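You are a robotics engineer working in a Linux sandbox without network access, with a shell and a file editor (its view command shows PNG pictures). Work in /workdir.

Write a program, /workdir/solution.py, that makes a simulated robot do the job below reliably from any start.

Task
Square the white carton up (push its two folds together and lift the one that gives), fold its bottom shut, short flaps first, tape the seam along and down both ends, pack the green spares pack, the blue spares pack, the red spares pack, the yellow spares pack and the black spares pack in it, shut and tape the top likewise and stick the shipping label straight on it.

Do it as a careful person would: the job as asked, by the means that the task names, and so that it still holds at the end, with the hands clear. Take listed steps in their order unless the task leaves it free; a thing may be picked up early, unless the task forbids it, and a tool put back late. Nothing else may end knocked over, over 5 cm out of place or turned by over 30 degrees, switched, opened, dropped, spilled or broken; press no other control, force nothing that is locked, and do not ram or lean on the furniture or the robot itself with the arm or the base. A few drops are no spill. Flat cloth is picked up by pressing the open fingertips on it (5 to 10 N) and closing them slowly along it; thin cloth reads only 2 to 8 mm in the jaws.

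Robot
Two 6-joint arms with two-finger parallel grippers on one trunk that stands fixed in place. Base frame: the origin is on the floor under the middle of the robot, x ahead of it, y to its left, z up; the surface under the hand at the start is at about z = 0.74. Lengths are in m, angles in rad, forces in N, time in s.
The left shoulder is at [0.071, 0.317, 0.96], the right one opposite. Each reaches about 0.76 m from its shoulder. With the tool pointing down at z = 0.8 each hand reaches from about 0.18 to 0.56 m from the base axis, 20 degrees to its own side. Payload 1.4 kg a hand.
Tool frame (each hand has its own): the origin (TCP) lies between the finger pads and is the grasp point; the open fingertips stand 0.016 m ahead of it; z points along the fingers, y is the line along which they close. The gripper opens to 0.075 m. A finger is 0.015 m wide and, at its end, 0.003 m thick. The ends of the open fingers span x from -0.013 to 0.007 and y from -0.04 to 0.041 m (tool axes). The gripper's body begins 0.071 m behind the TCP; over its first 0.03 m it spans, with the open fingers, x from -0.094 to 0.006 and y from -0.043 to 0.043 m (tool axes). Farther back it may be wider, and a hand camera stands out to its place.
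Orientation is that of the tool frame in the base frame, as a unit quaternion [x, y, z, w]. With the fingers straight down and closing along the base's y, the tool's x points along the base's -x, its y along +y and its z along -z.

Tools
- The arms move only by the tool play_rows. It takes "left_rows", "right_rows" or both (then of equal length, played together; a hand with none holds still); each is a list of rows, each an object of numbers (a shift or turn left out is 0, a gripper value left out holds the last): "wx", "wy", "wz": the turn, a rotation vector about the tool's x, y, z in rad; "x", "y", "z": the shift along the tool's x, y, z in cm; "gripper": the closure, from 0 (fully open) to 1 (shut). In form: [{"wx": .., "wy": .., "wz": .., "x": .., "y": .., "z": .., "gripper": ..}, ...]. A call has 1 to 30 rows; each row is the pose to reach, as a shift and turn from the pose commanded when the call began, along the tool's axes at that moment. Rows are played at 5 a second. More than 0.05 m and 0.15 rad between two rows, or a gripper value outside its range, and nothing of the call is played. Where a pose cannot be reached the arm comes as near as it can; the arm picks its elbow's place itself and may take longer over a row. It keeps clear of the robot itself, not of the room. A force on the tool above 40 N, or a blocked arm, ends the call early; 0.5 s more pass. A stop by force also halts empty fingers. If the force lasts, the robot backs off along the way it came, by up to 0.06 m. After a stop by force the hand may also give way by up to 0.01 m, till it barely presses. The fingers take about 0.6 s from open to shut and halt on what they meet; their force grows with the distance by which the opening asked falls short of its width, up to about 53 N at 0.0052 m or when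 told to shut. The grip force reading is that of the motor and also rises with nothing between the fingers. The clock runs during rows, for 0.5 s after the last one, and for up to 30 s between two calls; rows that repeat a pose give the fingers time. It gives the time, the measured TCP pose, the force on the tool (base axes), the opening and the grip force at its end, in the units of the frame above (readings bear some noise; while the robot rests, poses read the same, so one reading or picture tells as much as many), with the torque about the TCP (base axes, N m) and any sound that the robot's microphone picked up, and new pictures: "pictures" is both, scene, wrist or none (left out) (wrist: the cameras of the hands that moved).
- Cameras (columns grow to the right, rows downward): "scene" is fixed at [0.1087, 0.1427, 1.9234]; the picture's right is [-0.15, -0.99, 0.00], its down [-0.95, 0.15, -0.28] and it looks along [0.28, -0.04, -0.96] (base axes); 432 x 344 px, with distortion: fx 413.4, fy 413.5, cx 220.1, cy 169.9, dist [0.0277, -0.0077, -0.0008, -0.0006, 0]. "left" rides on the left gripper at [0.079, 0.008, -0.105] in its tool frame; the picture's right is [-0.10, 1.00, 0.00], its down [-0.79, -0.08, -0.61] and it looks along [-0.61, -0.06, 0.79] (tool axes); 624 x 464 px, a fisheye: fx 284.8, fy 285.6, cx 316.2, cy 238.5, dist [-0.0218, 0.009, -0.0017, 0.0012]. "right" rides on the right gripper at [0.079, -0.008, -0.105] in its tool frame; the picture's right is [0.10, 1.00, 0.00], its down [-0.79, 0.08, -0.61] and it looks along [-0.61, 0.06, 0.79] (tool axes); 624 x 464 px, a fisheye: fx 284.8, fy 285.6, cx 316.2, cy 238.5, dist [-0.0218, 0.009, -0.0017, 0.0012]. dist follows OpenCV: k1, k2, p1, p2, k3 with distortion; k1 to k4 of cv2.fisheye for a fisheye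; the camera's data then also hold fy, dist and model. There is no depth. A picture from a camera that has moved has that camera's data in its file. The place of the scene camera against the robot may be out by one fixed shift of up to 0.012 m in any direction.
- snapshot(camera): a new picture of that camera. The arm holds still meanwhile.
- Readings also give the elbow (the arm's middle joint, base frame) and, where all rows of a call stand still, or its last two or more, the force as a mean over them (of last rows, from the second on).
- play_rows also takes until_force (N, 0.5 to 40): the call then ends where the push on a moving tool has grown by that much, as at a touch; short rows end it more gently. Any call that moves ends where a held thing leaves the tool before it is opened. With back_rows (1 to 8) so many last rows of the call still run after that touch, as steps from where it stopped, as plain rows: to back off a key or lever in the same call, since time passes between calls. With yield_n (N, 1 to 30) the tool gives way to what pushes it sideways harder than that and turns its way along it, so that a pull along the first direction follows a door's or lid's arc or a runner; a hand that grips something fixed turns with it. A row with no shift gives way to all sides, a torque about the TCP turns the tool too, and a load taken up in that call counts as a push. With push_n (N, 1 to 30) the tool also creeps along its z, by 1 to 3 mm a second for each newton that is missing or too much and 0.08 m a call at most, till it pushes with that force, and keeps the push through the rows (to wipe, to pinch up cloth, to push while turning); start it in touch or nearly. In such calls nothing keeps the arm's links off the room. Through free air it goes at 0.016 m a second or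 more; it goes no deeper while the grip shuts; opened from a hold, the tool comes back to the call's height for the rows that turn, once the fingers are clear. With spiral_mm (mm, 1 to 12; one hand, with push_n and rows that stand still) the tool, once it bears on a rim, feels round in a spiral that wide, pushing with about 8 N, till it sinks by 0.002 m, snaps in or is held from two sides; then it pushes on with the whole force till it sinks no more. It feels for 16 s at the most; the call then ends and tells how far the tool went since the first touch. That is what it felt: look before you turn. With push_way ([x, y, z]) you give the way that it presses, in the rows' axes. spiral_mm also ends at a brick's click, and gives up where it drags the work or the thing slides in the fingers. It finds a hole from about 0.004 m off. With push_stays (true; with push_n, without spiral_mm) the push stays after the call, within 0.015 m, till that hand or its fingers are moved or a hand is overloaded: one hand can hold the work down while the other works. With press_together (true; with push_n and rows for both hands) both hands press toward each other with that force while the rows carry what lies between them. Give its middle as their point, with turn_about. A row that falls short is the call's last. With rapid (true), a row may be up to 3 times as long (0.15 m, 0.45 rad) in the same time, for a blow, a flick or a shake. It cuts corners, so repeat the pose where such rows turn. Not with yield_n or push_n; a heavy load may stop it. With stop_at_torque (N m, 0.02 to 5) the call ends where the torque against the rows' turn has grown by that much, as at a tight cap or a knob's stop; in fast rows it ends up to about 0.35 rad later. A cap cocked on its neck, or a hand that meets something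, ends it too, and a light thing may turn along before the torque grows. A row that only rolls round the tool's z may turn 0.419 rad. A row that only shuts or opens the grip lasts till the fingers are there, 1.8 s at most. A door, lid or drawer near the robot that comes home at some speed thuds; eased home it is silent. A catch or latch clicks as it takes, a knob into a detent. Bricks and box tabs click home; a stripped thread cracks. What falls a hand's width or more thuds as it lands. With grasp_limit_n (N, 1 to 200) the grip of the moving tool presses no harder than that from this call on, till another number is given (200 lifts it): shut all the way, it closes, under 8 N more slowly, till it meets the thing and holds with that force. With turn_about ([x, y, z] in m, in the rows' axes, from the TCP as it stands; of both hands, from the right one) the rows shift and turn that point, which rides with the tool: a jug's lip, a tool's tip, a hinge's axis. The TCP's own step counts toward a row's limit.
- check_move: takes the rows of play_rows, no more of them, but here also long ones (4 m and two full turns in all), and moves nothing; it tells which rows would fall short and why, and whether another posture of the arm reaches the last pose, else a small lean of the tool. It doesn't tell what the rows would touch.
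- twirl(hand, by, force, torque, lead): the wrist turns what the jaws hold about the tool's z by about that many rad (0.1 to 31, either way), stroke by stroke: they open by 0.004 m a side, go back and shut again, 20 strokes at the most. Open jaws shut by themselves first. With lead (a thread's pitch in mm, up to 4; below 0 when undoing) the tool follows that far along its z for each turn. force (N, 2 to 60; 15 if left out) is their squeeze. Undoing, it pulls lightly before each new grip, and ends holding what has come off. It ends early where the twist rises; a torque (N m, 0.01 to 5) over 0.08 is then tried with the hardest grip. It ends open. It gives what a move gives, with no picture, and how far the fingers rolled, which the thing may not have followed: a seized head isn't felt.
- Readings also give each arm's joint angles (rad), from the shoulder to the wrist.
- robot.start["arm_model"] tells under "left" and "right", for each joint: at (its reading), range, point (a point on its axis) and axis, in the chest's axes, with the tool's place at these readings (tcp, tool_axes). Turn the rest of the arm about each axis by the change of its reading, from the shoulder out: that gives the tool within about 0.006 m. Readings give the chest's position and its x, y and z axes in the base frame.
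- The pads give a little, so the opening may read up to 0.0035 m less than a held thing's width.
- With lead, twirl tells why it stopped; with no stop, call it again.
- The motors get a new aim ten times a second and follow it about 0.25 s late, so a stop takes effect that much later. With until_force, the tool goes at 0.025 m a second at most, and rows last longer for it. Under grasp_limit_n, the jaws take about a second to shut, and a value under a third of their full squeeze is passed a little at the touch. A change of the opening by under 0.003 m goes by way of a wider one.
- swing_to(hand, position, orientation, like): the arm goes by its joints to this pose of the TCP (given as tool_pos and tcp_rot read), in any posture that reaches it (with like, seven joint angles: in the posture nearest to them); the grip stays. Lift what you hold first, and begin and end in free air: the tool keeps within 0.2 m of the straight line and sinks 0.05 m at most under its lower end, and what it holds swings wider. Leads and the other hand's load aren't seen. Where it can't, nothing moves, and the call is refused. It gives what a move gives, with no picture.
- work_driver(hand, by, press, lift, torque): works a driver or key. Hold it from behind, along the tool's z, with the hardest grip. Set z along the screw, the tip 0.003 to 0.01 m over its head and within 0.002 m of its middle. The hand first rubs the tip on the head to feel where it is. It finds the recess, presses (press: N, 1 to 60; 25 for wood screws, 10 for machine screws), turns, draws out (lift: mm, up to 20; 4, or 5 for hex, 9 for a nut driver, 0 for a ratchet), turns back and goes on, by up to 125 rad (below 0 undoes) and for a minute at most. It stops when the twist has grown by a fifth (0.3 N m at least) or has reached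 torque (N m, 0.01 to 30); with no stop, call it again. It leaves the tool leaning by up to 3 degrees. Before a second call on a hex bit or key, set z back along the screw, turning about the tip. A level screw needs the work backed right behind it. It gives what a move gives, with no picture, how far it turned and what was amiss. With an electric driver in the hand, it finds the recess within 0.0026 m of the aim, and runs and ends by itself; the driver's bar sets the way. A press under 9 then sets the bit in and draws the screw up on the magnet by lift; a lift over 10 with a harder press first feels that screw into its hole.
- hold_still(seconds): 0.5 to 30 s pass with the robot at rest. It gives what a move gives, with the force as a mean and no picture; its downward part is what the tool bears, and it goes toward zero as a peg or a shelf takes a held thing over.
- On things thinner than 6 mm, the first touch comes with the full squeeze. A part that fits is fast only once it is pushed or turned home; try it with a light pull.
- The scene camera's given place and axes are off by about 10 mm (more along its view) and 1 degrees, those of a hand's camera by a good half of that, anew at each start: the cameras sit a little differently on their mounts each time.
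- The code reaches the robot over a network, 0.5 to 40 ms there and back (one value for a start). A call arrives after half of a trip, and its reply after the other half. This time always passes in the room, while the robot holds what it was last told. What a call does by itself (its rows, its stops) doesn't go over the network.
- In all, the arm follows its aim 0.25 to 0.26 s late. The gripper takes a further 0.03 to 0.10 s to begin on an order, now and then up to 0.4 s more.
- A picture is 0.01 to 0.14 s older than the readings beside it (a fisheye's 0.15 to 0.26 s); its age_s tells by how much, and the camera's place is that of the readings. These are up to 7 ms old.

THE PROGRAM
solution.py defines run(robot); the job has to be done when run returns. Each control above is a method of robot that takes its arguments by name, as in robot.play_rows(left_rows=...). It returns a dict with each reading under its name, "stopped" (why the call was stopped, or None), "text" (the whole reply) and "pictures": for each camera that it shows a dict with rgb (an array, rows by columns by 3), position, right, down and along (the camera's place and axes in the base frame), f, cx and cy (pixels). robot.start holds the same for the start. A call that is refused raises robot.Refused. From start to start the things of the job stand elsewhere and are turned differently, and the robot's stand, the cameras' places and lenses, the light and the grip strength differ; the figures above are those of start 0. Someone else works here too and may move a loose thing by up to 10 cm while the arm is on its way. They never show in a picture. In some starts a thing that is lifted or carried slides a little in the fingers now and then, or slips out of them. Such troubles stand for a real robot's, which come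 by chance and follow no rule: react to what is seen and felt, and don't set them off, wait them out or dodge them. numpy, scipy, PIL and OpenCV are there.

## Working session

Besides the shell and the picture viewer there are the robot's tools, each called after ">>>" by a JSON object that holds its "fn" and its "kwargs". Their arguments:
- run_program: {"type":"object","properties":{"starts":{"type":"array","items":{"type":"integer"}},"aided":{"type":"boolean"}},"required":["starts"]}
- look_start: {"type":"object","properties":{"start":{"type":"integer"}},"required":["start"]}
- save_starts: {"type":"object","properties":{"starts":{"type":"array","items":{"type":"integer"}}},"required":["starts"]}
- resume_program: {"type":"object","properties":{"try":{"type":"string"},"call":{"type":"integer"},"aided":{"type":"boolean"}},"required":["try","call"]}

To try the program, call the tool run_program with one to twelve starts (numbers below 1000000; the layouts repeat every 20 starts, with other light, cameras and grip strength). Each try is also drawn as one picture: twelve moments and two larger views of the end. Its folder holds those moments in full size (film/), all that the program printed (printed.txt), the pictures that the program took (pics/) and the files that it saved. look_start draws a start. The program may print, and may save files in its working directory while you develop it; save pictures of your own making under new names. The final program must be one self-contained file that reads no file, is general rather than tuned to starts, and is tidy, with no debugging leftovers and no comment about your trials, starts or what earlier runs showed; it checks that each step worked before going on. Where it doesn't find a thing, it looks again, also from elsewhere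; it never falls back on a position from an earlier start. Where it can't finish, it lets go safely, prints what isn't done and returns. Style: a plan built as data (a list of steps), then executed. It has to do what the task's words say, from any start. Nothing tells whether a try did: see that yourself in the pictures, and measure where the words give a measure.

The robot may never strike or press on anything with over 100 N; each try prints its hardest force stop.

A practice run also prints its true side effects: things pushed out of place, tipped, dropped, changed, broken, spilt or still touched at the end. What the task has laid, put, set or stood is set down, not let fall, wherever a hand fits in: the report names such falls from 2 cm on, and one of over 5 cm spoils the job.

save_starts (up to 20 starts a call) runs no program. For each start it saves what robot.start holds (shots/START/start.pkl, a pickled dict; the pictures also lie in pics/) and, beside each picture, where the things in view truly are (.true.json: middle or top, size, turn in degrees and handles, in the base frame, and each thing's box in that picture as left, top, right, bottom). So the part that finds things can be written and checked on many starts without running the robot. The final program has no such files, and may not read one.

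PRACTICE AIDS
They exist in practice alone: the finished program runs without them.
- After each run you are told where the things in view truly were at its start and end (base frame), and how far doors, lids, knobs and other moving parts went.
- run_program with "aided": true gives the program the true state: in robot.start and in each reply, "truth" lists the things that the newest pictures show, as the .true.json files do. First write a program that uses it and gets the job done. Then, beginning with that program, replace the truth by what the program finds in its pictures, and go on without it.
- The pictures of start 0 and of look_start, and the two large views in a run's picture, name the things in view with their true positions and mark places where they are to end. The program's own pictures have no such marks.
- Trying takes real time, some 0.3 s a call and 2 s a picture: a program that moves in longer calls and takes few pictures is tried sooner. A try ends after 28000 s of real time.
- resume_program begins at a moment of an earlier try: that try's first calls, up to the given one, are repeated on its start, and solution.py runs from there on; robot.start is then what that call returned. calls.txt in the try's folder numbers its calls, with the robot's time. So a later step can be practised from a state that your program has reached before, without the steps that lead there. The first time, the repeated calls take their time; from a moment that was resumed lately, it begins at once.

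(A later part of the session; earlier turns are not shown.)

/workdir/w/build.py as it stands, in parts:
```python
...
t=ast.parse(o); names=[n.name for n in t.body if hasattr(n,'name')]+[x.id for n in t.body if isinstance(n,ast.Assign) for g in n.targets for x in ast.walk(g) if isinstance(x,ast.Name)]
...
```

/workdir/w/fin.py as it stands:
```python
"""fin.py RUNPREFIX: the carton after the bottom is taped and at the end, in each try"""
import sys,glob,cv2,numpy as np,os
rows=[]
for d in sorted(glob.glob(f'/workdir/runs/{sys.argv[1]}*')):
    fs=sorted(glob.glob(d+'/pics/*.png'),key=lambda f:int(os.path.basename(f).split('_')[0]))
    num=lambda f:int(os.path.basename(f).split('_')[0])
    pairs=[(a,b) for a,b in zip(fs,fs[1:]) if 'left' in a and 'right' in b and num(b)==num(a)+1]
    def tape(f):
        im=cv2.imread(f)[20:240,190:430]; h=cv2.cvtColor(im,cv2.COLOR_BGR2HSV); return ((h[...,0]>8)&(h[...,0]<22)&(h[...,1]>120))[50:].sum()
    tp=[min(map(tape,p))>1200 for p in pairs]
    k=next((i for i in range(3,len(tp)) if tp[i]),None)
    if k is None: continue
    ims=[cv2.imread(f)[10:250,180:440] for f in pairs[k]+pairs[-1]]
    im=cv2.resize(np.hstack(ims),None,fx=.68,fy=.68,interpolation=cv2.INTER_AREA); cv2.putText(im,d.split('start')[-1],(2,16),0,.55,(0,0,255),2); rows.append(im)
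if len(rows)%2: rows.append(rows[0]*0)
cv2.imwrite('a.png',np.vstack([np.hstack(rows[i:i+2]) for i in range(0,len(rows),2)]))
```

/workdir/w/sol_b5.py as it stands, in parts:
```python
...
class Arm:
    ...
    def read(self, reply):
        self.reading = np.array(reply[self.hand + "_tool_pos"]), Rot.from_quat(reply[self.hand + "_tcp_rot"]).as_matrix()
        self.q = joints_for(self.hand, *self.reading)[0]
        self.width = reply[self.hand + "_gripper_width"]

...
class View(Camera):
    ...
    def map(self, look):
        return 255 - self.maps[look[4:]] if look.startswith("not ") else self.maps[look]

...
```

```bash
cd /workdir/w; while pgrep -f "python dry2.py" >/dev/null && [ $(grep -c "DONE\|FAIL" dry2.out) -lt 20 ]; do sleep 3; done; grep -c DONE dry2.out; grep FAIL dry2.out; python build.py; cmp ../solution.py sol_b5.py && python -m pyflakes ../solution.py; python - <<'E'
import ast,builtins,symtable
src=open('/workdir/solution.py').read(); ns={}; exec(src,ns)
def walk(t):
    for s in t.get_symbols():
        if s.is_global() and s.is_referenced() and s.get_name() not in ns and not hasattr(builtins,s.get_name()): print('undefined',s.get_name())
    for c in t.get_children(): walk(c)
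walk(symtable.symtable(src,'s','exec')); print('ok')
E
```

```text
18
lines 2567 longest 165 twice set() unused []
undefined x
undefined y
undefined balls
undefined a
undefined b
undefined notch
undefined side
undefined lean
undefined z
undefined hand
undefined stance
undefined colour
undefined berth
undefined self
ok
python3.13: No module named pyflakes
```

```bash
cd /workdir/w; sleep 25; grep -c DONE dry2.out; grep FAIL dry2.out; python - <<'E'
import dis,builtins,types
for f in ('sol_b4.py','sol_b5.py'):
    src=open(f).read(); ns={}; c=compile(src,f,'exec'); exec(c,ns); bad=set()
    def walk(c):
        for i in dis.get_instructions(c):
            if i.opname=='LOAD_GLOBAL' and i.argval not in ns and not hasattr(builtins,i.argval): bad.add(i.argval)
        for k in c.co_consts:
            if isinstance(k,types.CodeType): walk(k)
    walk(c); print(f,bad)
E
cmp ../solution.py sol_b5.py
```

```text
20
sol_b4.py set()
sol_b5.py set()
```

>>> {"fn": "run_program", "kwargs": {"starts": [180,181,184,186,188,189,190,175,178,179]}}

```text
start 180: the program ran to its end; ended at 1123 s after 555 calls; force stops 0; side effects: none; picture: runs/131_start180/film.png
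truly, at the start (base frame, m): white carton middle [0.366, 0.153, 0.742], turned -73.0 degrees; spares pack middle [0.649, 0.178, 0.76], turned 89.0 degrees; white carton inside top [0.323, 0.14, 0.828], turned -73.0 degrees; spares pack middle [0.455, 0.547, 0.756], turned 20.0 degrees; spares pack middle [0.442, 0.365, 0.753], turned -110.0 degrees; spares pack middle [0.551, 0.447, 0.755], turned -124.0 degrees; spares pack middle [0.594, 0.312, 0.752], turned -43.0 degrees; shipping label middle [0.622, -0.415, 0.815], turned -126.0 degrees; white carton back bottom flap middle [0.324, -0.037, 0.752], turned to 0.0 degrees (shut 90.0, open 0.0); white carton back wall middle [0.414, -0.01, 0.752], turned to 178.0 degrees (shut 90.0, open 0.0); white carton front bottom flap middle [0.276, 0.126, 0.742], turned to 0.0 degrees (shut 90.0, open 0.0); white carton left bottom flap middle [0.269, 0.161, 0.749], turned to 0.0 degrees (shut 90.0, open 0.0); white carton left wall middle [0.356, 0.187, 0.749], turned to 2.0 degrees (shut 90.0, open 0.0); white carton back top flap middle [0.504, 0.017, 0.752], turned to 0.0 degrees (shut 90.0, open 0.0); white carton front top flap middle [0.456, 0.18, 0.742], turned to 0.0 degrees (shut 90.0, open 0.0); white carton left top flap middle [0.442, 0.212, 0.749], turned to 0.0 degrees (shut 90.0, open 0.0)
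truly, at the end (base frame, m): white carton middle [0.517, 0.003, 0.792], turned -91.0 degrees; shipping label middle [0.388, 0.009, 0.845], turned -3.0 degrees; red tape gun middle [0.472, -0.257, 0.769], turned 2.0 degrees; white carton left wall middle [0.433, 0.125, 0.792], turned to 88.4 degrees (shut 90.0, open 0.0); white carton right wall middle [0.427, -0.119, 0.792], turned to 88.4 degrees (shut 90.0, open 0.0); white carton left top flap middle [0.433, 0.082, 0.839], turned to 89.9 degrees (shut 90.0, open 0.0); white carton right top flap middle [0.427, -0.076, 0.839], turned to 89.9 degrees (shut 90.0, open 0.0); white carton back top flap middle [0.387, 0.002, 0.843], turned to 90.2 degrees (shut 90.0, open 0.0); white carton back wall middle [0.343, 0.003, 0.792], turned to 91.6 degrees (shut 90.0, open 0.0); white carton front top flap middle [0.474, 0.004, 0.843], turned to 90.1 degrees (shut 90.0, open 0.0); label feeder middle [0.644, -0.43, 0.777], turned -126.0 degrees
truly, parts that move: white carton back bottom flap turns from 90 (shut) to 0 (open) degrees: 0 at the start, 0 to 90.3 on the way, 90 at the end; white carton back wall turns from 90 (shut) to 0 (open) degrees: 178 at the start, 45.3 to 178 on the way, 91.6 at the end; white carton front bottom flap turns from 90 (shut) to 0 (open) degrees: 0 at the start, 0 to 90.3 on the way, 90 at the end; white carton left bottom flap turns from 90 (shut) to 0 (open) degrees: 0 at the start, -0.5 to 136 on the way, 89.7 at the end; white carton left wall turns from 90 (shut) to 0 (open) degrees: 2 at the start, 2 to 105.3 on the way, 88.4 at the end; white carton back top flap turns from 90 (shut) to 0 (open) degrees: 0 at the start, 0 to 90.3 on the way, 90.2 at the end; white carton front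 top flap turns from 90 (shut) to 0 (open) degrees: 0 at the start, -4.8 to 90.3 on the way, 90.1 at the end; white carton left top flap turns from 90 (shut) to 0 (open) degrees: 0 at the start, -0.4 to 126.2 on the way, 89.9 at the end
The carton is packed, taped and labelled.

start 181: the program ran to its end; ended at 1210 s after 639 calls; force stops 2, the hardest at 50 N; side effects: none; picture: runs/131_start181/film.png
truly, at the start (base frame, m): white carton middle [0.266, 0.048, 0.742], turned -90.0 degrees; spares pack middle [0.5, 0.417, 0.76], turned -126.0 degrees; white carton inside top [0.221, 0.048, 0.828], turned -90.0 degrees; spares pack middle [0.283, 0.449, 0.756], turned -109.0 degrees; spares pack middle [0.261, 0.292, 0.753], turned 172.0 degrees; spares pack middle [0.43, 0.3, 0.755], turned 39.0 degrees; spares pack middle [0.485, 0.146, 0.752], turned -167.0 degrees; shipping label middle [0.52, -0.534, 0.815], turned -117.0 degrees; white carton left wall middle [0.266, 0.083, 0.749], turned to 2.0 degrees (shut 90.0, open 0.0); white carton front top flap middle [0.36, 0.048, 0.742], turned to 0.0 degrees (shut 90.0, open 0.0); white carton left top flap middle [0.356, 0.083, 0.749], turned to 0.0 degrees (shut 90.0, open 0.0); white carton back wall middle [0.267, -0.122, 0.752], turned to 178.0 degrees (shut 90.0, open 0.0); white carton front bottom flap middle [0.172, 0.048, 0.742], turned to 0.0 degrees (shut 90.0, open 0.0); white carton left bottom flap middle [0.176, 0.083, 0.749], turned to 0.0 degrees (shut 90.0, open 0.0); white carton back top flap middle [0.36, -0.122, 0.752], turned to 0.0 degrees (shut 90.0, open 0.0); white carton back bottom flap middle [0.173, -0.122, 0.752], turned to 0.0 degrees (shut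 90.0, open 0.0)
truly, at the end (base frame, m): white carton middle [0.513, 0.005, 0.792], turned -91.0 degrees; shipping label middle [0.378, 0.011, 0.845], turned -3.0 degrees; red tape gun middle [0.361, -0.358, 0.769], turned 3.0 degrees; white carton left wall middle [0.428, 0.125, 0.792], turned to 87.9 degrees (shut 90.0, open 0.0); white carton right wall middle [0.424, -0.119, 0.792], turned to 87.9 degrees (shut 90.0, open 0.0); white carton left top flap middle [0.429, 0.082, 0.839], turned to 89.9 degrees (shut 90.0, open 0.0); white carton right top flap middle [0.423, -0.076, 0.839], turned to 89.9 degrees (shut 90.0, open 0.0); white carton back top flap middle [0.382, 0.001, 0.843], turned to 90.2 degrees (shut 90.0, open 0.0); white carton back wall middle [0.339, 0.001, 0.792], turned to 92.1 degrees (shut 90.0, open 0.0); white carton front top flap middle [0.47, 0.005, 0.843], turned to 90.1 degrees (shut 90.0, open 0.0); label feeder middle [0.543, -0.546, 0.777], turned -117.0 degrees
truly, parts that move: white carton left wall turns from 90 (shut) to 0 (open) degrees: 2 at the start, 2 to 108.4 on the way, 87.9 at the end; white carton front top flap turns from 90 (shut) to 0 (open) degrees: 0 at the start, -1.7 to 90.3 on the way, 90.1 at the end; white carton left top flap turns from 90 (shut) to 0 (open) degrees: 0 at the start, -0.6 to 126.2 on the way, 89.9 at the end; white carton back wall turns from 90 (shut) to 0 (open) degrees: 178 at the start, 45 to 178 on the way, 92.1 at the end; white carton front bottom flap turns from 90 (shut) to 0 (open) degrees: 0 at the start, 0 to 90.3 on the way, 90 at the end; white carton left bottom flap turns from 90 (shut) to 0 (open) degrees: 0 at the start, 0 to 135.3 on the way, 89.7 at the end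; white carton back top flap turns from 90 (shut) to 0 (open) degrees: 0 at the start, -1.5 to 90.3 on the way, 90.2 at the end; white carton back bottom flap turns from 90 (shut) to 0 (open) degrees: 0 at the start, 0 to 90.3 on the way, 90 at the end
Trouble: the move was stopped: the arm would meet the robot's body.
Trouble: the move was stopped: stopped in row 5 (left hand): the force on the tool passed its limit at 50 N (the readings are from after the stop); the commanded pose is now the measured one.
Trouble: the move was stopped: stopped in row 5 (left hand): the force on the tool passed its limit at 48 N (the readings are from after the stop); the commanded pose is now the measured one.
The carton is packed, taped and labelled.

start 184: the program ran to its end; ended at 1107 s after 557 calls; force stops 0; side effects: none; picture: runs/131_start184/film.png
truly, at the start (base frame, m): white carton middle [0.4, 0.09, 0.742], turned -90.0 degrees; spares pack middle [0.431, 0.296, 0.76], turned -175.0 degrees; white carton inside top [0.355, 0.09, 0.828], turned -90.0 degrees; spares pack middle [0.371, 0.424, 0.756], turned -133.0 degrees; spares pack middle [0.589, 0.209, 0.753], turned 11.0 degrees; spares pack middle [0.26, 0.388, 0.755], turned -140.0 degrees; spares pack middle [0.615, 0.298, 0.752], turned 109.0 degrees; shipping label middle [0.505, -0.455, 0.815], turned -90.0 degrees; white carton back bottom flap middle [0.306, -0.08, 0.752], turned to 0.0 degrees (shut 90.0, open 0.0); white carton front bottom flap middle [0.306, 0.09, 0.742], turned to 0.0 degrees (shut 90.0, open 0.0); white carton left bottom flap middle [0.31, 0.125, 0.749], turned to 0.0 degrees (shut 90.0, open 0.0); white carton back wall middle [0.4, -0.08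, 0.752], turned to 178.0 degrees (shut 90.0, open 0.0); white carton left wall middle [0.4, 0.125, 0.749], turned to 2.0 degrees (shut 90.0, open 0.0); white carton back top flap middle [0.494, -0.08, 0.752], turned to 0.0 degrees (shut 90.0, open 0.0); white carton front top flap middle [0.494, 0.09, 0.742], turned to 0.0 degrees (shut 90.0, open 0.0); white carton left top flap middle [0.49, 0.125, 0.749], turned to 0.0 degrees (shut 90.0, open 0.0)
truly, at the end (base frame, m): white carton middle [0.52, 0.003, 0.792], turned -91.0 degrees; shipping label middle [0.39, 0.007, 0.845], turned -3.0 degrees; red tape gun middle [0.411, -0.307, 0.769], turned 3.0 degrees; white carton right wall middle [0.43, -0.119, 0.792], turned to 88.4 degrees (shut 90.0, open 0.0); white carton left wall middle [0.436, 0.124, 0.792], turned to 88.4 degrees (shut 90.0, open 0.0); white carton right top flap middle [0.43, -0.076, 0.839], turned to 89.9 degrees (shut 90.0, open 0.0); white carton left top flap middle [0.436, 0.081, 0.839], turned to 89.9 degrees (shut 90.0, open 0.0); label feeder middle [0.531, -0.455, 0.777], turned -90.0 degrees; white carton back top flap middle [0.389, 0.001, 0.843], turned to 90.2 degrees (shut 90.0, open 0.0); white carton back wall middle [0.346, 0.002, 0.792], turned to 91.6 degrees (shut 90.0, open 0.0); white carton front top flap middle [0.477, 0.004, 0.843], turned to 90.1 degrees (shut 90.0, open 0.0)
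truly, parts that move: white carton back bottom flap turns from 90 (shut) to 0 (open) degrees: 0 at the start, 0 to 90.3 on the way, 90 at the end; white carton front bottom flap turns from 90 (shut) to 0 (open) degrees: 0 at the start, 0 to 90.3 on the way, 90 at the end; white carton left bottom flap turns from 90 (shut) to 0 (open) degrees: 0 at the start, -0.3 to 132.6 on the way, 89.7 at the end; white carton back wall turns from 90 (shut) to 0 (open) degrees: 178 at the start, 45.2 to 178 on the way, 91.6 at the end; white carton left wall turns from 90 (shut) to 0 (open) degrees: 2 at the start, 2 to 103.6 on the way, 88.4 at the end; white carton back top flap turns from 90 (shut) to 0 (open) degrees: 0 at the start, 0 to 90.3 on the way, 90.2 at the end; white carton front top flap turns from 90 (shut) to 0 (open) degrees: 0 at the start, -1.8 to 90.3 on the way, 90.1 at the end; white carton left top flap turns from 90 (shut) to 0 (open) degrees: 0 at the start, -0.4 to 124.1 on the way, 89.9 at the end
The carton is packed, taped and labelled.

start 186: the program ran to its end; ended at 1247 s after 615 calls; force stops 0; side effects: none; picture: runs/131_start186/film.png
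truly, at the start (base frame, m): white carton middle [0.393, 0.21, 0.742], turned -71.0 degrees; spares pack middle [0.58, 0.432, 0.76], turned -120.0 degrees; white carton inside top [0.351, 0.196, 0.828], turned -71.0 degrees; spares pack middle [0.3, 0.443, 0.756], turned -1.0 degrees; spares pack middle [0.515, 0.544, 0.753], turned -34.0 degrees; spares pack middle [0.441, 0.417, 0.755], turned 158.0 degrees; spares pack middle [0.621, 0.265, 0.752], turned 116.0 degrees; shipping label middle [0.532, -0.37, 0.815], turned -121.0 degrees; white carton back bottom flap middle [0.359, 0.019, 0.752], turned to 0.0 degrees (shut 90.0, open 0.0); white carton back wall middle [0.448, 0.049, 0.752], turned to 178.0 degrees (shut 90.0, open 0.0); white carton front bottom flap middle [0.305, 0.18, 0.742], turned to 0.0 degrees (shut 90.0, open 0.0); white carton left bottom flap middle [0.297, 0.214, 0.749], turned to 0.0 degrees (shut 90.0, open 0.0); white carton left wall middle [0.382, 0.243, 0.749], turned to 2.0 degrees (shut 90.0, open 0.0); red tape gun middle [0.413, -0.206, 0.769], turned 2.0 degrees; white carton left top flap middle [0.467, 0.272, 0.749], turned to 0.0 degrees (shut 90.0, open 0.0); white carton back top flap middle [0.537, 0.079, 0.752], turned to 0.0 degrees (shut 90.0, open 0.0)
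truly, at the end (base frame, m): white carton middle [0.511, 0.041, 0.792], turned -91.0 degrees; shipping label middle [0.381, 0.043, 0.845], turned -1.0 degrees; white carton left wall middle [0.426, 0.162, 0.792], turned to 88.6 degrees (shut 90.0, open 0.0); white carton left top flap middle [0.426, 0.119, 0.839], turned to 89.9 degrees (shut 90.0, open 0.0); red tape gun middle [0.413, -0.207, 0.769], turned 4.0 degrees; white carton back top flap middle [0.38, 0.039, 0.843], turned to 90.2 degrees (shut 90.0, open 0.0); white carton right wall middle [0.422, -0.082, 0.792], turned to 88.6 degrees (shut 90.0, open 0.0); white carton back wall middle [0.337, 0.04, 0.792], turned to 91.4 degrees (shut 90.0, open 0.0); white carton right top flap middle [0.422, -0.038, 0.839], turned to 89.9 degrees (shut 90.0, open 0.0); label feeder middle [0.555, -0.383, 0.777], turned -121.0 degrees; white carton front top flap middle [0.467, 0.041, 0.843], turned to 90.1 degrees (shut 90.0, open 0.0)
truly, parts that move: white carton back bottom flap turns from 90 (shut) to 0 (open) degrees: 0 at the start, 0 to 90.3 on the way, 90 at the end; white carton back wall turns from 90 (shut) to 0 (open) degrees: 178 at the start, 46.4 to 178 on the way, 91.4 at the end; white carton front bottom flap turns from 90 (shut) to 0 (open) degrees: 0 at the start, 0 to 90.3 on the way, 90 at the end; white carton left bottom flap turns from 90 (shut) to 0 (open) degrees: 0 at the start, -0.4 to 135.8 on the way, 89.7 at the end; white carton left wall turns from 90 (shut) to 0 (open) degrees: 2 at the start, 2 to 105.3 on the way, 88.6 at the end; white carton left top flap turns from 90 (shut) to 0 (open) degrees: 0 at the start, -0.4 to 126.2 on the way, 89.9 at the end; white carton back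 top flap turns from 90 (shut) to 0 (open) degrees: 0 at the start, 0 to 90.3 on the way, 90.2 at the end; white carton front top flap turns from 90 (shut) to 0 (open) degrees: 0 at the start, -5.5 to 90.3 on the way, 90.1 at the end
Trouble: the move was stopped: stopped in row 9 (left hand): the held thing left the tool; the commanded pose is now the measured one.
Trouble: the carton does not stand square at its place.
The carton is packed, taped and labelled.

start 188: the program ran to its end; ended at 1171 s after 568 calls; force stops 0; side effects: none; picture: runs/131_start188/film.png
truly, at the start (base frame, m): spares pack middle [0.627, 0.457, 0.76], turned -72.0 degrees; white carton inside top [0.455, 0.19, 0.828], turned -90.0 degrees; spares pack middle [0.443, 0.406, 0.756], turned -91.0 degrees; spares pack middle [0.563, 0.341, 0.753], turned -177.0 degrees; spares pack middle [0.49, 0.57, 0.755], turned 68.0 degrees; spares pack middle [0.674, 0.292, 0.752], turned -99.0 degrees; shipping label middle [0.605, -0.355, 0.815], turned -90.0 degrees; white carton back bottom flap middle [0.406, 0.02, 0.752], turned to 0.0 degrees (shut 90.0, open 0.0); white carton back wall middle [0.5, 0.02, 0.752], turned to 178.0 degrees (shut 90.0, open 0.0); white carton front bottom flap middle [0.406, 0.19, 0.742], turned to 0.0 degrees (shut 90.0, open 0.0); white carton left bottom flap middle [0.41, 0.225, 0.749], turned to 0.0 degrees (shut 90.0, open 0.0); white carton left wall middle [0.5, 0.225, 0.749], turned to 2.0 degrees (shut 90.0, open 0.0); white carton back top flap middle [0.594, 0.02, 0.752], turned to 0.0 degrees (shut 90.0, open 0.0); red tape gun middle [0.513, -0.206, 0.769], turned 2.0 degrees; white carton front top flap middle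 [0.594, 0.19, 0.742], turned to 0.0 degrees (shut 90.0, open 0.0); white carton left top flap middle [0.59, 0.225, 0.749], turned to 0.0 degrees (shut 90.0, open 0.0)
truly, at the end (base frame, m): white carton middle [0.524, 0.003, 0.792], turned -92.0 degrees; shipping label middle [0.393, 0.01, 0.845], turned -3.0 degrees; white carton right wall middle [0.433, -0.119, 0.792], turned to 87.8 degrees (shut 90.0, open 0.0); white carton left wall middle [0.441, 0.125, 0.792], turned to 87.8 degrees (shut 90.0, open 0.0); white carton right top flap middle [0.433, -0.076, 0.839], turned to 89.9 degrees (shut 90.0, open 0.0); white carton left top flap middle [0.441, 0.081, 0.839], turned to 89.9 degrees (shut 90.0, open 0.0); red tape gun middle [0.514, -0.207, 0.769], turned 3.0 degrees; white carton back top flap middle [0.393, 0.001, 0.843], turned to 90.2 degrees (shut 90.0, open 0.0); white carton back wall middle [0.35, 0.003, 0.792], turned to 92.2 degrees (shut 90.0, open 0.0); white carton front top flap middle [0.481, 0.004, 0.843], turned to 90.1 degrees (shut 90.0, open 0.0); label feeder middle [0.631, -0.355, 0.777], turned -90.0 degrees
truly, parts that move: white carton back bottom flap turns from 90 (shut) to 0 (open) degrees: 0 at the start, -1.2 to 90.3 on the way, 90 at the end; white carton back wall turns from 90 (shut) to 0 (open) degrees: 178 at the start, 46.4 to 178 on the way, 92.2 at the end; white carton front bottom flap turns from 90 (shut) to 0 (open) degrees: 0 at the start, -1.5 to 90.3 on the way, 90 at the end; white carton left bottom flap turns from 90 (shut) to 0 (open) degrees: 0 at the start, -0.5 to 135.1 on the way, 89.7 at the end; white carton left wall turns from 90 (shut) to 0 (open) degrees: 2 at the start, 2 to 105.1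 on the way, 87.8 at the end; white carton back top flap turns from 90 (shut) to 0 (open) degrees: 0 at the start, 0 to 90.3 on the way, 90.2 at the end; white carton front top flap turns from 90 (shut) to 0 (open) degrees: 0 at the start, -5 to 90.3 on the way, 90.1 at the end; white carton left top flap turns from 90 (shut) to 0 (open) degrees: 0 at the start, -1.1 to 126.2 on the way, 89.9 at the end
The carton is packed, taped and labelled.

start 189: the program ran to its end; ended at 1232 s after 604 calls; force stops 0; side effects: none; picture: runs/131_start189/film.png
truly, at the start (base frame, m): spares pack middle [0.358, 0.436, 0.76], turned 116.0 degrees; white carton inside top [0.294, 0.23, 0.828], turned -93.0 degrees; spares pack middle [0.623, 0.438, 0.756], turned 4.0 degrees; spares pack middle [0.527, 0.545, 0.753], turned 138.0 degrees; spares pack middle [0.331, 0.624, 0.755], turned 76.0 degrees; spares pack middle [0.528, 0.251, 0.752], turned 32.0 degrees; shipping label middle [0.465, -0.347, 0.815], turned -70.0 degrees; white carton back bottom flap middle [0.236, 0.063, 0.752], turned to 0.0 degrees (shut 90.0, open 0.0); white carton back wall middle [0.33, 0.059, 0.752], turned to 178.0 degrees (shut 90.0, open 0.0); white carton back top flap middle [0.424, 0.054, 0.752], turned to 0.0 degrees (shut 90.0, open 0.0); white carton left bottom flap middle [0.25, 0.268, 0.749], turned to 0.0 degrees (shut 90.0, open 0.0); white carton left wall middle [0.34, 0.263, 0.749], turned to 2.0 degrees (shut 90.0, open 0.0); white carton front bottom flap middle [0.245, 0.233, 0.742], turned to 0.0 degrees (shut 90.0, open 0.0); red tape gun middle [0.413, -0.156, 0.769], turned 2.0 degrees; white carton left top flap middle [0.43, 0.259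, 0.749], turned to 0.0 degrees (shut 90.0, open 0.0); white carton front top flap middle [0.432, 0.224, 0.742], turned to 0.0 degrees (shut 90.0, open 0.0)
truly, at the end (base frame, m): white carton middle [0.514, 0.088, 0.792], turned -90.0 degrees; shipping label middle [0.383, 0.087, 0.845], turned 0.0 degrees; white carton left top flap middle [0.428, 0.165, 0.839], turned to 89.9 degrees (shut 90.0, open 0.0); white carton left wall middle [0.428, 0.208, 0.792], turned to 88.6 degrees (shut 90.0, open 0.0); label feeder middle [0.489, -0.338, 0.777], turned -70.0 degrees; white carton back top flap middle [0.383, 0.085, 0.843], turned to 90.2 degrees (shut 90.0, open 0.0); white carton back wall middle [0.34, 0.085, 0.792], turned to 91.4 degrees (shut 90.0, open 0.0); red tape gun middle [0.413, -0.154, 0.769], turned 4.0 degrees; white carton front top flap middle [0.47, 0.088, 0.843], turned to 90.1 degrees (shut 90.0, open 0.0); white carton right wall middle [0.426, -0.035, 0.792], turned to 88.6 degrees (shut 90.0, open 0.0); white carton right top flap middle [0.425, 0.008, 0.839], turned to 89.9 degrees (shut 90.0, open 0.0)
truly, parts that move: white carton back bottom flap turns from 90 (shut) to 0 (open) degrees: 0 at the start, 0 to 90.3 on the way, 90 at the end; white carton back wall turns from 90 (shut) to 0 (open) degrees: 178 at the start, 45 to 178 on the way, 91.4 at the end; white carton back top flap turns from 90 (shut) to 0 (open) degrees: 0 at the start, -0.4 to 90.3 on the way, 90.2 at the end; white carton left bottom flap turns from 90 (shut) to 0 (open) degrees: 0 at the start, -0.5 to 134.6 on the way, 89.7 at the end; white carton left wall turns from 90 (shut) to 0 (open) degrees: 2 at the start, 2 to 106.5 on the way, 88.6 at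 the end; white carton front bottom flap turns from 90 (shut) to 0 (open) degrees: 0 at the start, 0 to 90.3 on the way, 90 at the end; white carton left top flap turns from 90 (shut) to 0 (open) degrees: 0 at the start, -1.4 to 126.1 on the way, 89.9 at the end; white carton front top flap turns from 90 (shut) to 0 (open) degrees: 0 at the start, -3.9 to 90.3 on the way, 90.1 at the end
Trouble: the blue pack does not go down to its berth.
Trouble: the black is not in the left hand.
Trouble: the black was not where it had been.
The carton is packed, taped and labelled.

start 190: the program ran to its end; ended at 1286 s after 632 calls; force stops 0; side effects: none; picture: runs/131_start190/film.png
truly, at the start (base frame, m): spares pack middle [0.359, 0.288, 0.76], turned -14.0 degrees; white carton inside top [0.334, 0.088, 0.828], turned -105.0 degrees; spares pack middle [0.606, 0.267, 0.756], turned -89.0 degrees; spares pack middle [0.566, 0.017, 0.753], turned -98.0 degrees; spares pack middle [0.275, 0.375, 0.755], turned 42.0 degrees; spares pack middle [0.641, 0.06, 0.752], turned 118.0 degrees; shipping label middle [0.45, -0.461, 0.815], turned -114.0 degrees; white carton back wall middle [0.333, -0.088, 0.752], turned to 178.0 degrees (shut 90.0, open 0.0); white carton left bottom flap middle [0.3, 0.133, 0.749], turned to 0.0 degrees (shut 90.0, open 0.0); white carton back bottom flap middle [0.242, -0.064, 0.752], turned to 0.0 degrees (shut 90.0, open 0.0); white carton back top flap middle [0.423, -0.113, 0.752], turned to 0.0 degrees (shut 90.0, open 0.0); white carton left wall middle [0.386, 0.11, 0.749], turned to 2.0 degrees (shut 90.0, open 0.0); white carton front bottom flap middle [0.287, 0.1, 0.742], turned to 0.0 degrees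 (shut 90.0, open 0.0); white carton left top flap middle [0.473, 0.086, 0.749], turned to 0.0 degrees (shut 90.0, open 0.0); white carton front top flap middle [0.468, 0.051, 0.742], turned to 0.0 degrees (shut 90.0, open 0.0); red tape gun middle [0.413, -0.306, 0.769], turned 2.0 degrees
truly, at the end (base frame, m): white carton middle [0.512, 0.003, 0.792], turned -91.0 degrees; shipping label middle [0.379, 0.007, 0.845], turned -2.0 degrees; red tape gun middle [0.423, -0.307, 0.769], turned 2.0 degrees; white carton left wall middle [0.428, 0.124, 0.792], turned to 87.8 degrees (shut 90.0, open 0.0); white carton right wall middle [0.423, -0.12, 0.792], turned to 87.8 degrees (shut 90.0, open 0.0); label feeder middle [0.473, -0.471, 0.777], turned -114.0 degrees; white carton left top flap middle [0.429, 0.081, 0.839], turned to 89.9 degrees (shut 90.0, open 0.0); white carton right top flap middle [0.422, -0.076, 0.839], turned to 89.9 degrees (shut 90.0, open 0.0); white carton back top flap middle [0.382, 0.0, 0.843], turned to 90.2 degrees (shut 90.0, open 0.0); white carton back wall middle [0.339, 0.001, 0.792], turned to 92.2 degrees (shut 90.0, open 0.0); white carton front top flap middle [0.469, 0.004, 0.843], turned to 90.1 degrees (shut 90.0, open 0.0)
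truly, parts that move: white carton back wall turns from 90 (shut) to 0 (open) degrees: 178 at the start, 45.9 to 178 on the way, 92.2 at the end; white carton left bottom flap turns from 90 (shut) to 0 (open) degrees: 0 at the start, -0.5 to 132.4 on the way, 89.7 at the end; white carton back bottom flap turns from 90 (shut) to 0 (open) degrees: 0 at the start, 0 to 90.3 on the way, 90 at the end; white carton back top flap turns from 90 (shut) to 0 (open) degrees: 0 at the start, 0 to 90.3 on the way, 90.2 at the end; white carton left wall turns from 90 (shut) to 0 (open) degrees: 2 at the start, 2 to 106.1 on the way, 87.8 at the end; white carton front bottom flap turns from 90 (shut) to 0 (open) degrees: 0 at the start, 0 to 90.3 on the way, 90 at the end; white carton left top flap turns from 90 (shut) to 0 (open) degrees: 0 at the start, -0.4 to 114.8 on the way, 89.9 at the end; white carton front top flap turns from 90 (shut) to 0 (open) degrees: 0 at the start, -3.5 to 90.3 on the way, 90.1 at the end
Trouble: the black is not in the left hand.
Trouble: the black was not where it had been.
Trouble: the label is not in the right hand.
The carton is packed, taped and labelled.

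start 175: the program ran to its end; ended at 1193 s after 589 calls; force stops 0; side effects: none; picture: runs/131_start175/film.png
truly, at the start (base frame, m): spares pack middle [0.693, 0.422, 0.76], turned 67.0 degrees; white carton inside top [0.367, 0.297, 0.828], turned -91.0 degrees; spares pack middle [0.31, 0.481, 0.756], turned -108.0 degrees; spares pack middle [0.536, 0.522, 0.753], turned 97.0 degrees; spares pack middle [0.351, 0.591, 0.755], turned -114.0 degrees; spares pack middle [0.44, 0.543, 0.752], turned 7.0 degrees; shipping label middle [0.694, -0.191, 0.815], turned -110.0 degrees; white carton back bottom flap middle [0.315, 0.128, 0.752], turned to 0.0 degrees (shut 90.0, open 0.0); white carton back wall middle [0.408, 0.126, 0.752], turned to 178.0 degrees (shut 90.0, open 0.0); white carton back top flap middle [0.502, 0.125, 0.752], turned to 0.0 degrees (shut 90.0, open 0.0); white carton front bottom flap middle [0.318, 0.298, 0.742], turned to 0.0 degrees (shut 90.0, open 0.0); red tape gun middle [0.463, -0.156, 0.769], turned 2.0 degrees; white carton left bottom flap middle [0.322, 0.333, 0.749], turned to 0.0 degrees (shut 90.0, open 0.0); white carton left wall middle [0.412, 0.331, 0.749], turned to 2.0 degrees (shut 90.0, open 0.0); white carton front top flap middle [0.505, 0.294, 0.742], turned to 0.0 degrees (shut 90.0, open 0.0); white carton left top flap middle [0.502, 0.33, 0.749], turned to 0.0 degrees (shut 90.0, open 0.0)
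truly, at the end (base frame, m): white carton middle [0.538, 0.083, 0.792], turned -92.0 degrees; shipping label middle [0.407, 0.088, 0.845], turned -1.0 degrees; white carton left top flap middle [0.455, 0.161, 0.839], turned to 89.9 degrees (shut 90.0, open 0.0); white carton left wall middle [0.455, 0.204, 0.792], turned to 87.9 degrees (shut 90.0, open 0.0); white carton back top flap middle [0.408, 0.081, 0.843], turned to 90.2 degrees (shut 90.0, open 0.0); white carton back wall middle [0.364, 0.082, 0.792], turned to 92.1 degrees (shut 90.0, open 0.0); red tape gun middle [0.462, -0.159, 0.769], turned 2.0 degrees; white carton front top flap middle [0.495, 0.084, 0.843], turned to 90.1 degrees (shut 90.0, open 0.0); white carton right wall middle [0.447, -0.039, 0.792], turned to 87.9 degrees (shut 90.0, open 0.0); white carton right top flap middle [0.447, 0.004, 0.839], turned to 89.9 degrees (shut 90.0, open 0.0)
truly, parts that move: white carton back bottom flap turns from 90 (shut) to 0 (open) degrees: 0 at the start, -0.5 to 90.3 on the way, 90 at the end; white carton back wall turns from 90 (shut) to 0 (open) degrees: 178 at the start, 47.2 to 178 on the way, 92.1 at the end; white carton back top flap turns from 90 (shut) to 0 (open) degrees: 0 at the start, 0 to 90.3 on the way, 90.2 at the end; white carton front bottom flap turns from 90 (shut) to 0 (open) degrees: 0 at the start, -1.5 to 90.3 on the way, 90 at the end; white carton left bottom flap turns from 90 (shut) to 0 (open) degrees: 0 at the start, -0.5 to 136.1 on the way, 89.7 at the end; white carton left wall turns from 90 (shut) to 0 (open) degrees: 2 at the start, 2 to 105.7 on the way, 87.9 at the end; white carton front top flap turns from 90 (shut) to 0 (open) degrees: 0 at the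 start, -5.2 to 90.3 on the way, 90.1 at the end; white carton left top flap turns from 90 (shut) to 0 (open) degrees: 0 at the start, -0.3 to 126.2 on the way, 89.9 at the end
Trouble: the yellow is not in the left hand.
The carton is packed, taped and labelled.

start 178: the program ran to its end; ended at 1163 s after 596 calls; force stops 0; side effects: none; picture: runs/131_start178/film.png
truly, at the start (base frame, m): white carton middle [0.35, 0.09, 0.742], turned -90.0 degrees; spares pack middle [0.594, 0.286, 0.76], turned 3.0 degrees; white carton inside top [0.305, 0.09, 0.828], turned -90.0 degrees; spares pack middle [0.391, 0.357, 0.756], turned 162.0 degrees; spares pack middle [0.32, 0.471, 0.753], turned -152.0 degrees; spares pack middle [0.238, 0.257, 0.755], turned -50.0 degrees; spares pack middle [0.516, 0.392, 0.752], turned -65.0 degrees; shipping label middle [0.455, -0.455, 0.815], turned -90.0 degrees; white carton back bottom flap middle [0.256, -0.08, 0.752], turned to 0.0 degrees (shut 90.0, open 0.0); white carton front bottom flap middle [0.256, 0.09, 0.742], turned to 0.0 degrees (shut 90.0, open 0.0); white carton back wall middle [0.35, -0.08, 0.752], turned to 178.0 degrees (shut 90.0, open 0.0); white carton left bottom flap middle [0.26, 0.125, 0.749], turned to 0.0 degrees (shut 90.0, open 0.0); white carton left wall middle [0.35, 0.125, 0.749], turned to 2.0 degrees (shut 90.0, open 0.0); white carton back top flap middle [0.444, -0.08, 0.752], turned to 0.0 degrees (shut 90.0, open 0.0); white carton front top flap middle [0.444, 0.09, 0.742], turned to 0.0 degrees (shut 90.0, open 0.0); white carton left top flap middle [0.44, 0.125, 0.749], turned to 0.0 degrees (shut 90.0, open 0.0)
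truly, at the end (base frame, m): white carton middle [0.513, 0.005, 0.792], turned -92.0 degrees; shipping label middle [0.382, 0.008, 0.845], turned -4.0 degrees; red tape gun middle [0.368, -0.307, 0.769], turned 3.0 degrees; label feeder middle [0.481, -0.455, 0.777], turned -90.0 degrees; white carton right wall middle [0.422, -0.118, 0.792], turned to 87.8 degrees (shut 90.0, open 0.0); white carton left wall middle [0.429, 0.126, 0.792], turned to 87.8 degrees (shut 90.0, open 0.0); white carton right top flap middle [0.422, -0.075, 0.839], turned to 89.9 degrees (shut 90.0, open 0.0); white carton left top flap middle [0.429, 0.082, 0.839], turned to 89.9 degrees (shut 90.0, open 0.0); white carton back top flap middle [0.382, 0.002, 0.843], turned to 90.1 degrees (shut 90.0, open 0.0); white carton back wall middle [0.339, 0.003, 0.792], turned to 92.2 degrees (shut 90.0, open 0.0); white carton front top flap middle [0.469, 0.006, 0.843], turned to 90.1 degrees (shut 90.0, open 0.0)
truly, parts that move: white carton back bottom flap turns from 90 (shut) to 0 (open) degrees: 0 at the start, -1.5 to 90.3 on the way, 90 at the end; white carton front bottom flap turns from 90 (shut) to 0 (open) degrees: 0 at the start, -1.5 to 90.3 on the way, 90 at the end; white carton back wall turns from 90 (shut) to 0 (open) degrees: 178 at the start, 45 to 178 on the way, 92.2 at the end; white carton left bottom flap turns from 90 (shut) to 0 (open) degrees: 0 at the start, -0.4 to 132.3 on the way, 89.7 at the end; white carton left wall turns from 90 (shut) to 0 (open) degrees: 2 at the start, 2 to 106 on the way, 87.8 at the end; white carton back top flap turns from 90 (shut) to 0 (open) degrees: 0 at the start, 0 to 90.3 on the way, 90.1 at the end; white carton front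 top flap turns from 90 (shut) to 0 (open) degrees: 0 at the start, -3.1 to 90.3 on the way, 90.1 at the end; white carton left top flap turns from 90 (shut) to 0 (open) degrees: 0 at the start, -0.5 to 114.9 on the way, 89.9 at the end
Trouble: the left hand has not got down round the blue.
Trouble: the blue was not where it had been.
Trouble: the carton has crept out of the tape gun's reach.
The carton is packed, taped and labelled.

start 179: the program ran to its end; ended at 1069 s after 534 calls; force stops 0; side effects: none; picture: runs/131_start179/film.png
truly, at the start (base frame, m): white carton middle [0.4, 0.14, 0.742], turned -90.0 degrees; spares pack middle [0.382, 0.518, 0.76], turned -97.0 degrees; white carton inside top [0.355, 0.14, 0.828], turned -90.0 degrees; spares pack middle [0.264, 0.4, 0.756], turned -23.0 degrees; spares pack middle [0.488, 0.441, 0.753], turned -74.0 degrees; spares pack middle [0.598, 0.386, 0.755], turned 80.0 degrees; spares pack middle [0.48, 0.308, 0.752], turned 174.0 degrees; shipping label middle [0.505, -0.405, 0.815], turned -90.0 degrees; white carton back bottom flap middle [0.306, -0.03, 0.752], turned to 0.0 degrees (shut 90.0, open 0.0); white carton back wall middle [0.4, -0.03, 0.752], turned to 178.0 degrees (shut 90.0, open 0.0); white carton front bottom flap middle [0.306, 0.14, 0.742], turned to 0.0 degrees (shut 90.0, open 0.0); white carton left bottom flap middle [0.31, 0.175, 0.749], turned to 0.0 degrees (shut 90.0, open 0.0); white carton left wall middle [0.4, 0.175, 0.749], turned to 2.0 degrees (shut 90.0, open 0.0); white carton back top flap middle [0.494, -0.03, 0.752], turned to 0.0 degrees (shut 90.0, open 0.0); white carton front top flap middle [0.494, 0.14, 0.742], turned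 to 0.0 degrees (shut 90.0, open 0.0); white carton left top flap middle [0.49, 0.175, 0.749], turned to 0.0 degrees (shut 90.0, open 0.0)
truly, at the end (base frame, m): white carton middle [0.571, 0.044, 0.792], turned -91.0 degrees; shipping label middle [0.44, 0.045, 0.845], turned -2.0 degrees; red tape gun middle [0.413, -0.256, 0.769], turned 3.0 degrees; white carton left top flap middle [0.487, 0.121, 0.839], turned to 89.9 degrees (shut 90.0, open 0.0); white carton left wall middle [0.487, 0.165, 0.792], turned to 87.8 degrees (shut 90.0, open 0.0); label feeder middle [0.531, -0.405, 0.777], turned -90.0 degrees; white carton back top flap middle [0.44, 0.041, 0.843], turned to 90.2 degrees (shut 90.0, open 0.0); white carton back wall middle [0.397, 0.042, 0.792], turned to 92.2 degrees (shut 90.0, open 0.0); white carton right wall middle [0.481, -0.079, 0.792], turned to 87.8 degrees (shut 90.0, open 0.0); white carton right top flap middle [0.48, -0.036, 0.839], turned to 89.9 degrees (shut 90.0, open 0.0); white carton front top flap middle [0.528, 0.045, 0.843], turned to 90.1 degrees (shut 90.0, open 0.0)
truly, parts that move: white carton back bottom flap turns from 90 (shut) to 0 (open) degrees: 0 at the start, 0 to 90.3 on the way, 90 at the end; white carton back wall turns from 90 (shut) to 0 (open) degrees: 178 at the start, 45.3 to 178 on the way, 92.2 at the end; white carton front bottom flap turns from 90 (shut) to 0 (open) degrees: 0 at the start, 0 to 90.3 on the way, 90 at the end; white carton left bottom flap turns from 90 (shut) to 0 (open) degrees: 0 at the start, -0.5 to 132 on the way, 89.7 at the end; white carton left wall turns from 90 (shut) to 0 (open) degrees: 2 at the start, 2 to 106.5 on the way, 87.8 at the end; white carton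 back top flap turns from 90 (shut) to 0 (open) degrees: 0 at the start, 0 to 90.3 on the way, 90.2 at the end; white carton front top flap turns from 90 (shut) to 0 (open) degrees: 0 at the start, -1.8 to 90.3 on the way, 90.1 at the end; white carton left top flap turns from 90 (shut) to 0 (open) degrees: 0 at the start, -0.4 to 123.5 on the way, 89.9 at the end
Trouble: the green is not in the left hand.
Trouble: the green was not where it had been.
The carton is packed, taped and labelled.
```

```bash
cd /workdir/w; python fin.py 131_; cat > inside.py <<'E'
import sys,glob,cv2,numpy as np,os
rows=[]
for d in sorted(glob.glob(f'/workdir/runs/{sys.argv[1]}*')):
    num=lambda f:int(os.path.basename(f).split('_')[0])
    fs=sorted(glob.glob(d+'/pics/*.png'),key=num)
    pairs=[(a,b) for a,b in zip(fs,fs[1:]) if 'left' in a and 'right' in b and num(b)==num(a)+1]
    def col(f):
        h=cv2.cvtColor(cv2.imread(f)[60:230,250:380],cv2.COLOR_BGR2HSV); return ((h[...,0]>100)&(h[...,0]<115)&(h[...,1]>150)&(h[...,2]>40)).sum()
    k=max(i for i,p in enumerate(pairs[:-4]) if sum(map(col,p))>60)
    im=np.hstack([cv2.resize(cv2.imread(f)[20:240,210:420],None,fx=1.1,fy=1.1) for f in pairs[k]]); cv2.putText(im,d.split('start')[-1],(2,16),0,.55,(0,0,255),2); rows.append(im)
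while len(rows)%3: rows.append(rows[0]*0)
cv2.imwrite('b.png',np.vstack([np.hstack(rows[i:i+3]) for i in range(0,len(rows),3)]))
E
python inside.py 131_; grep -n -B3 -A1 "swing_to" ../runs/131_start181/calls.txt | cut -c1-60 | tr '\n' ';'
```

```text
1:1 0.8 s swing_to;2:2 1.5 s swing_to;3-3 4.4 s play_rows;--;49-49 60.8 s hold_still;50-50 60.8 s snapshot;51-51 74.1 s play_rows;52:52 74.9 s swing_to;53-53 76.0 s play_rows;54-54 77.8 s play_rows;55:55 78.5 s swing_to;56-56 80.2 s play_rows;--;206-206 327.1 s play_rows;207-207 332.2 s play_rows;208-208 335.4 s play_rows;209:209 336.2 s swing_to;210:210 336.9 s swing_to;211-211 338.7 s play_rows;--;392-392 709.7 s snapshot;393-393 712.7 s play_rows;394-394 714.2 s play_rows;395:395 714.9 s swing_to;396-396 716.1 s play_rows;397-397 718.4 s play_rows;398:398 719.2 s swing_to;399-399 721.3 s play_rows;--;402-402 727.6 s snapshot;403-403 730.8 s play_rows;404-404 732.3 s play_rows;405:405 733.0 s swing_to;406-406 734.2 s play_rows;407-407 736.5 s play_rows;408:408 737.3 s swing_to;409-409 739.4 s play_rows;
```

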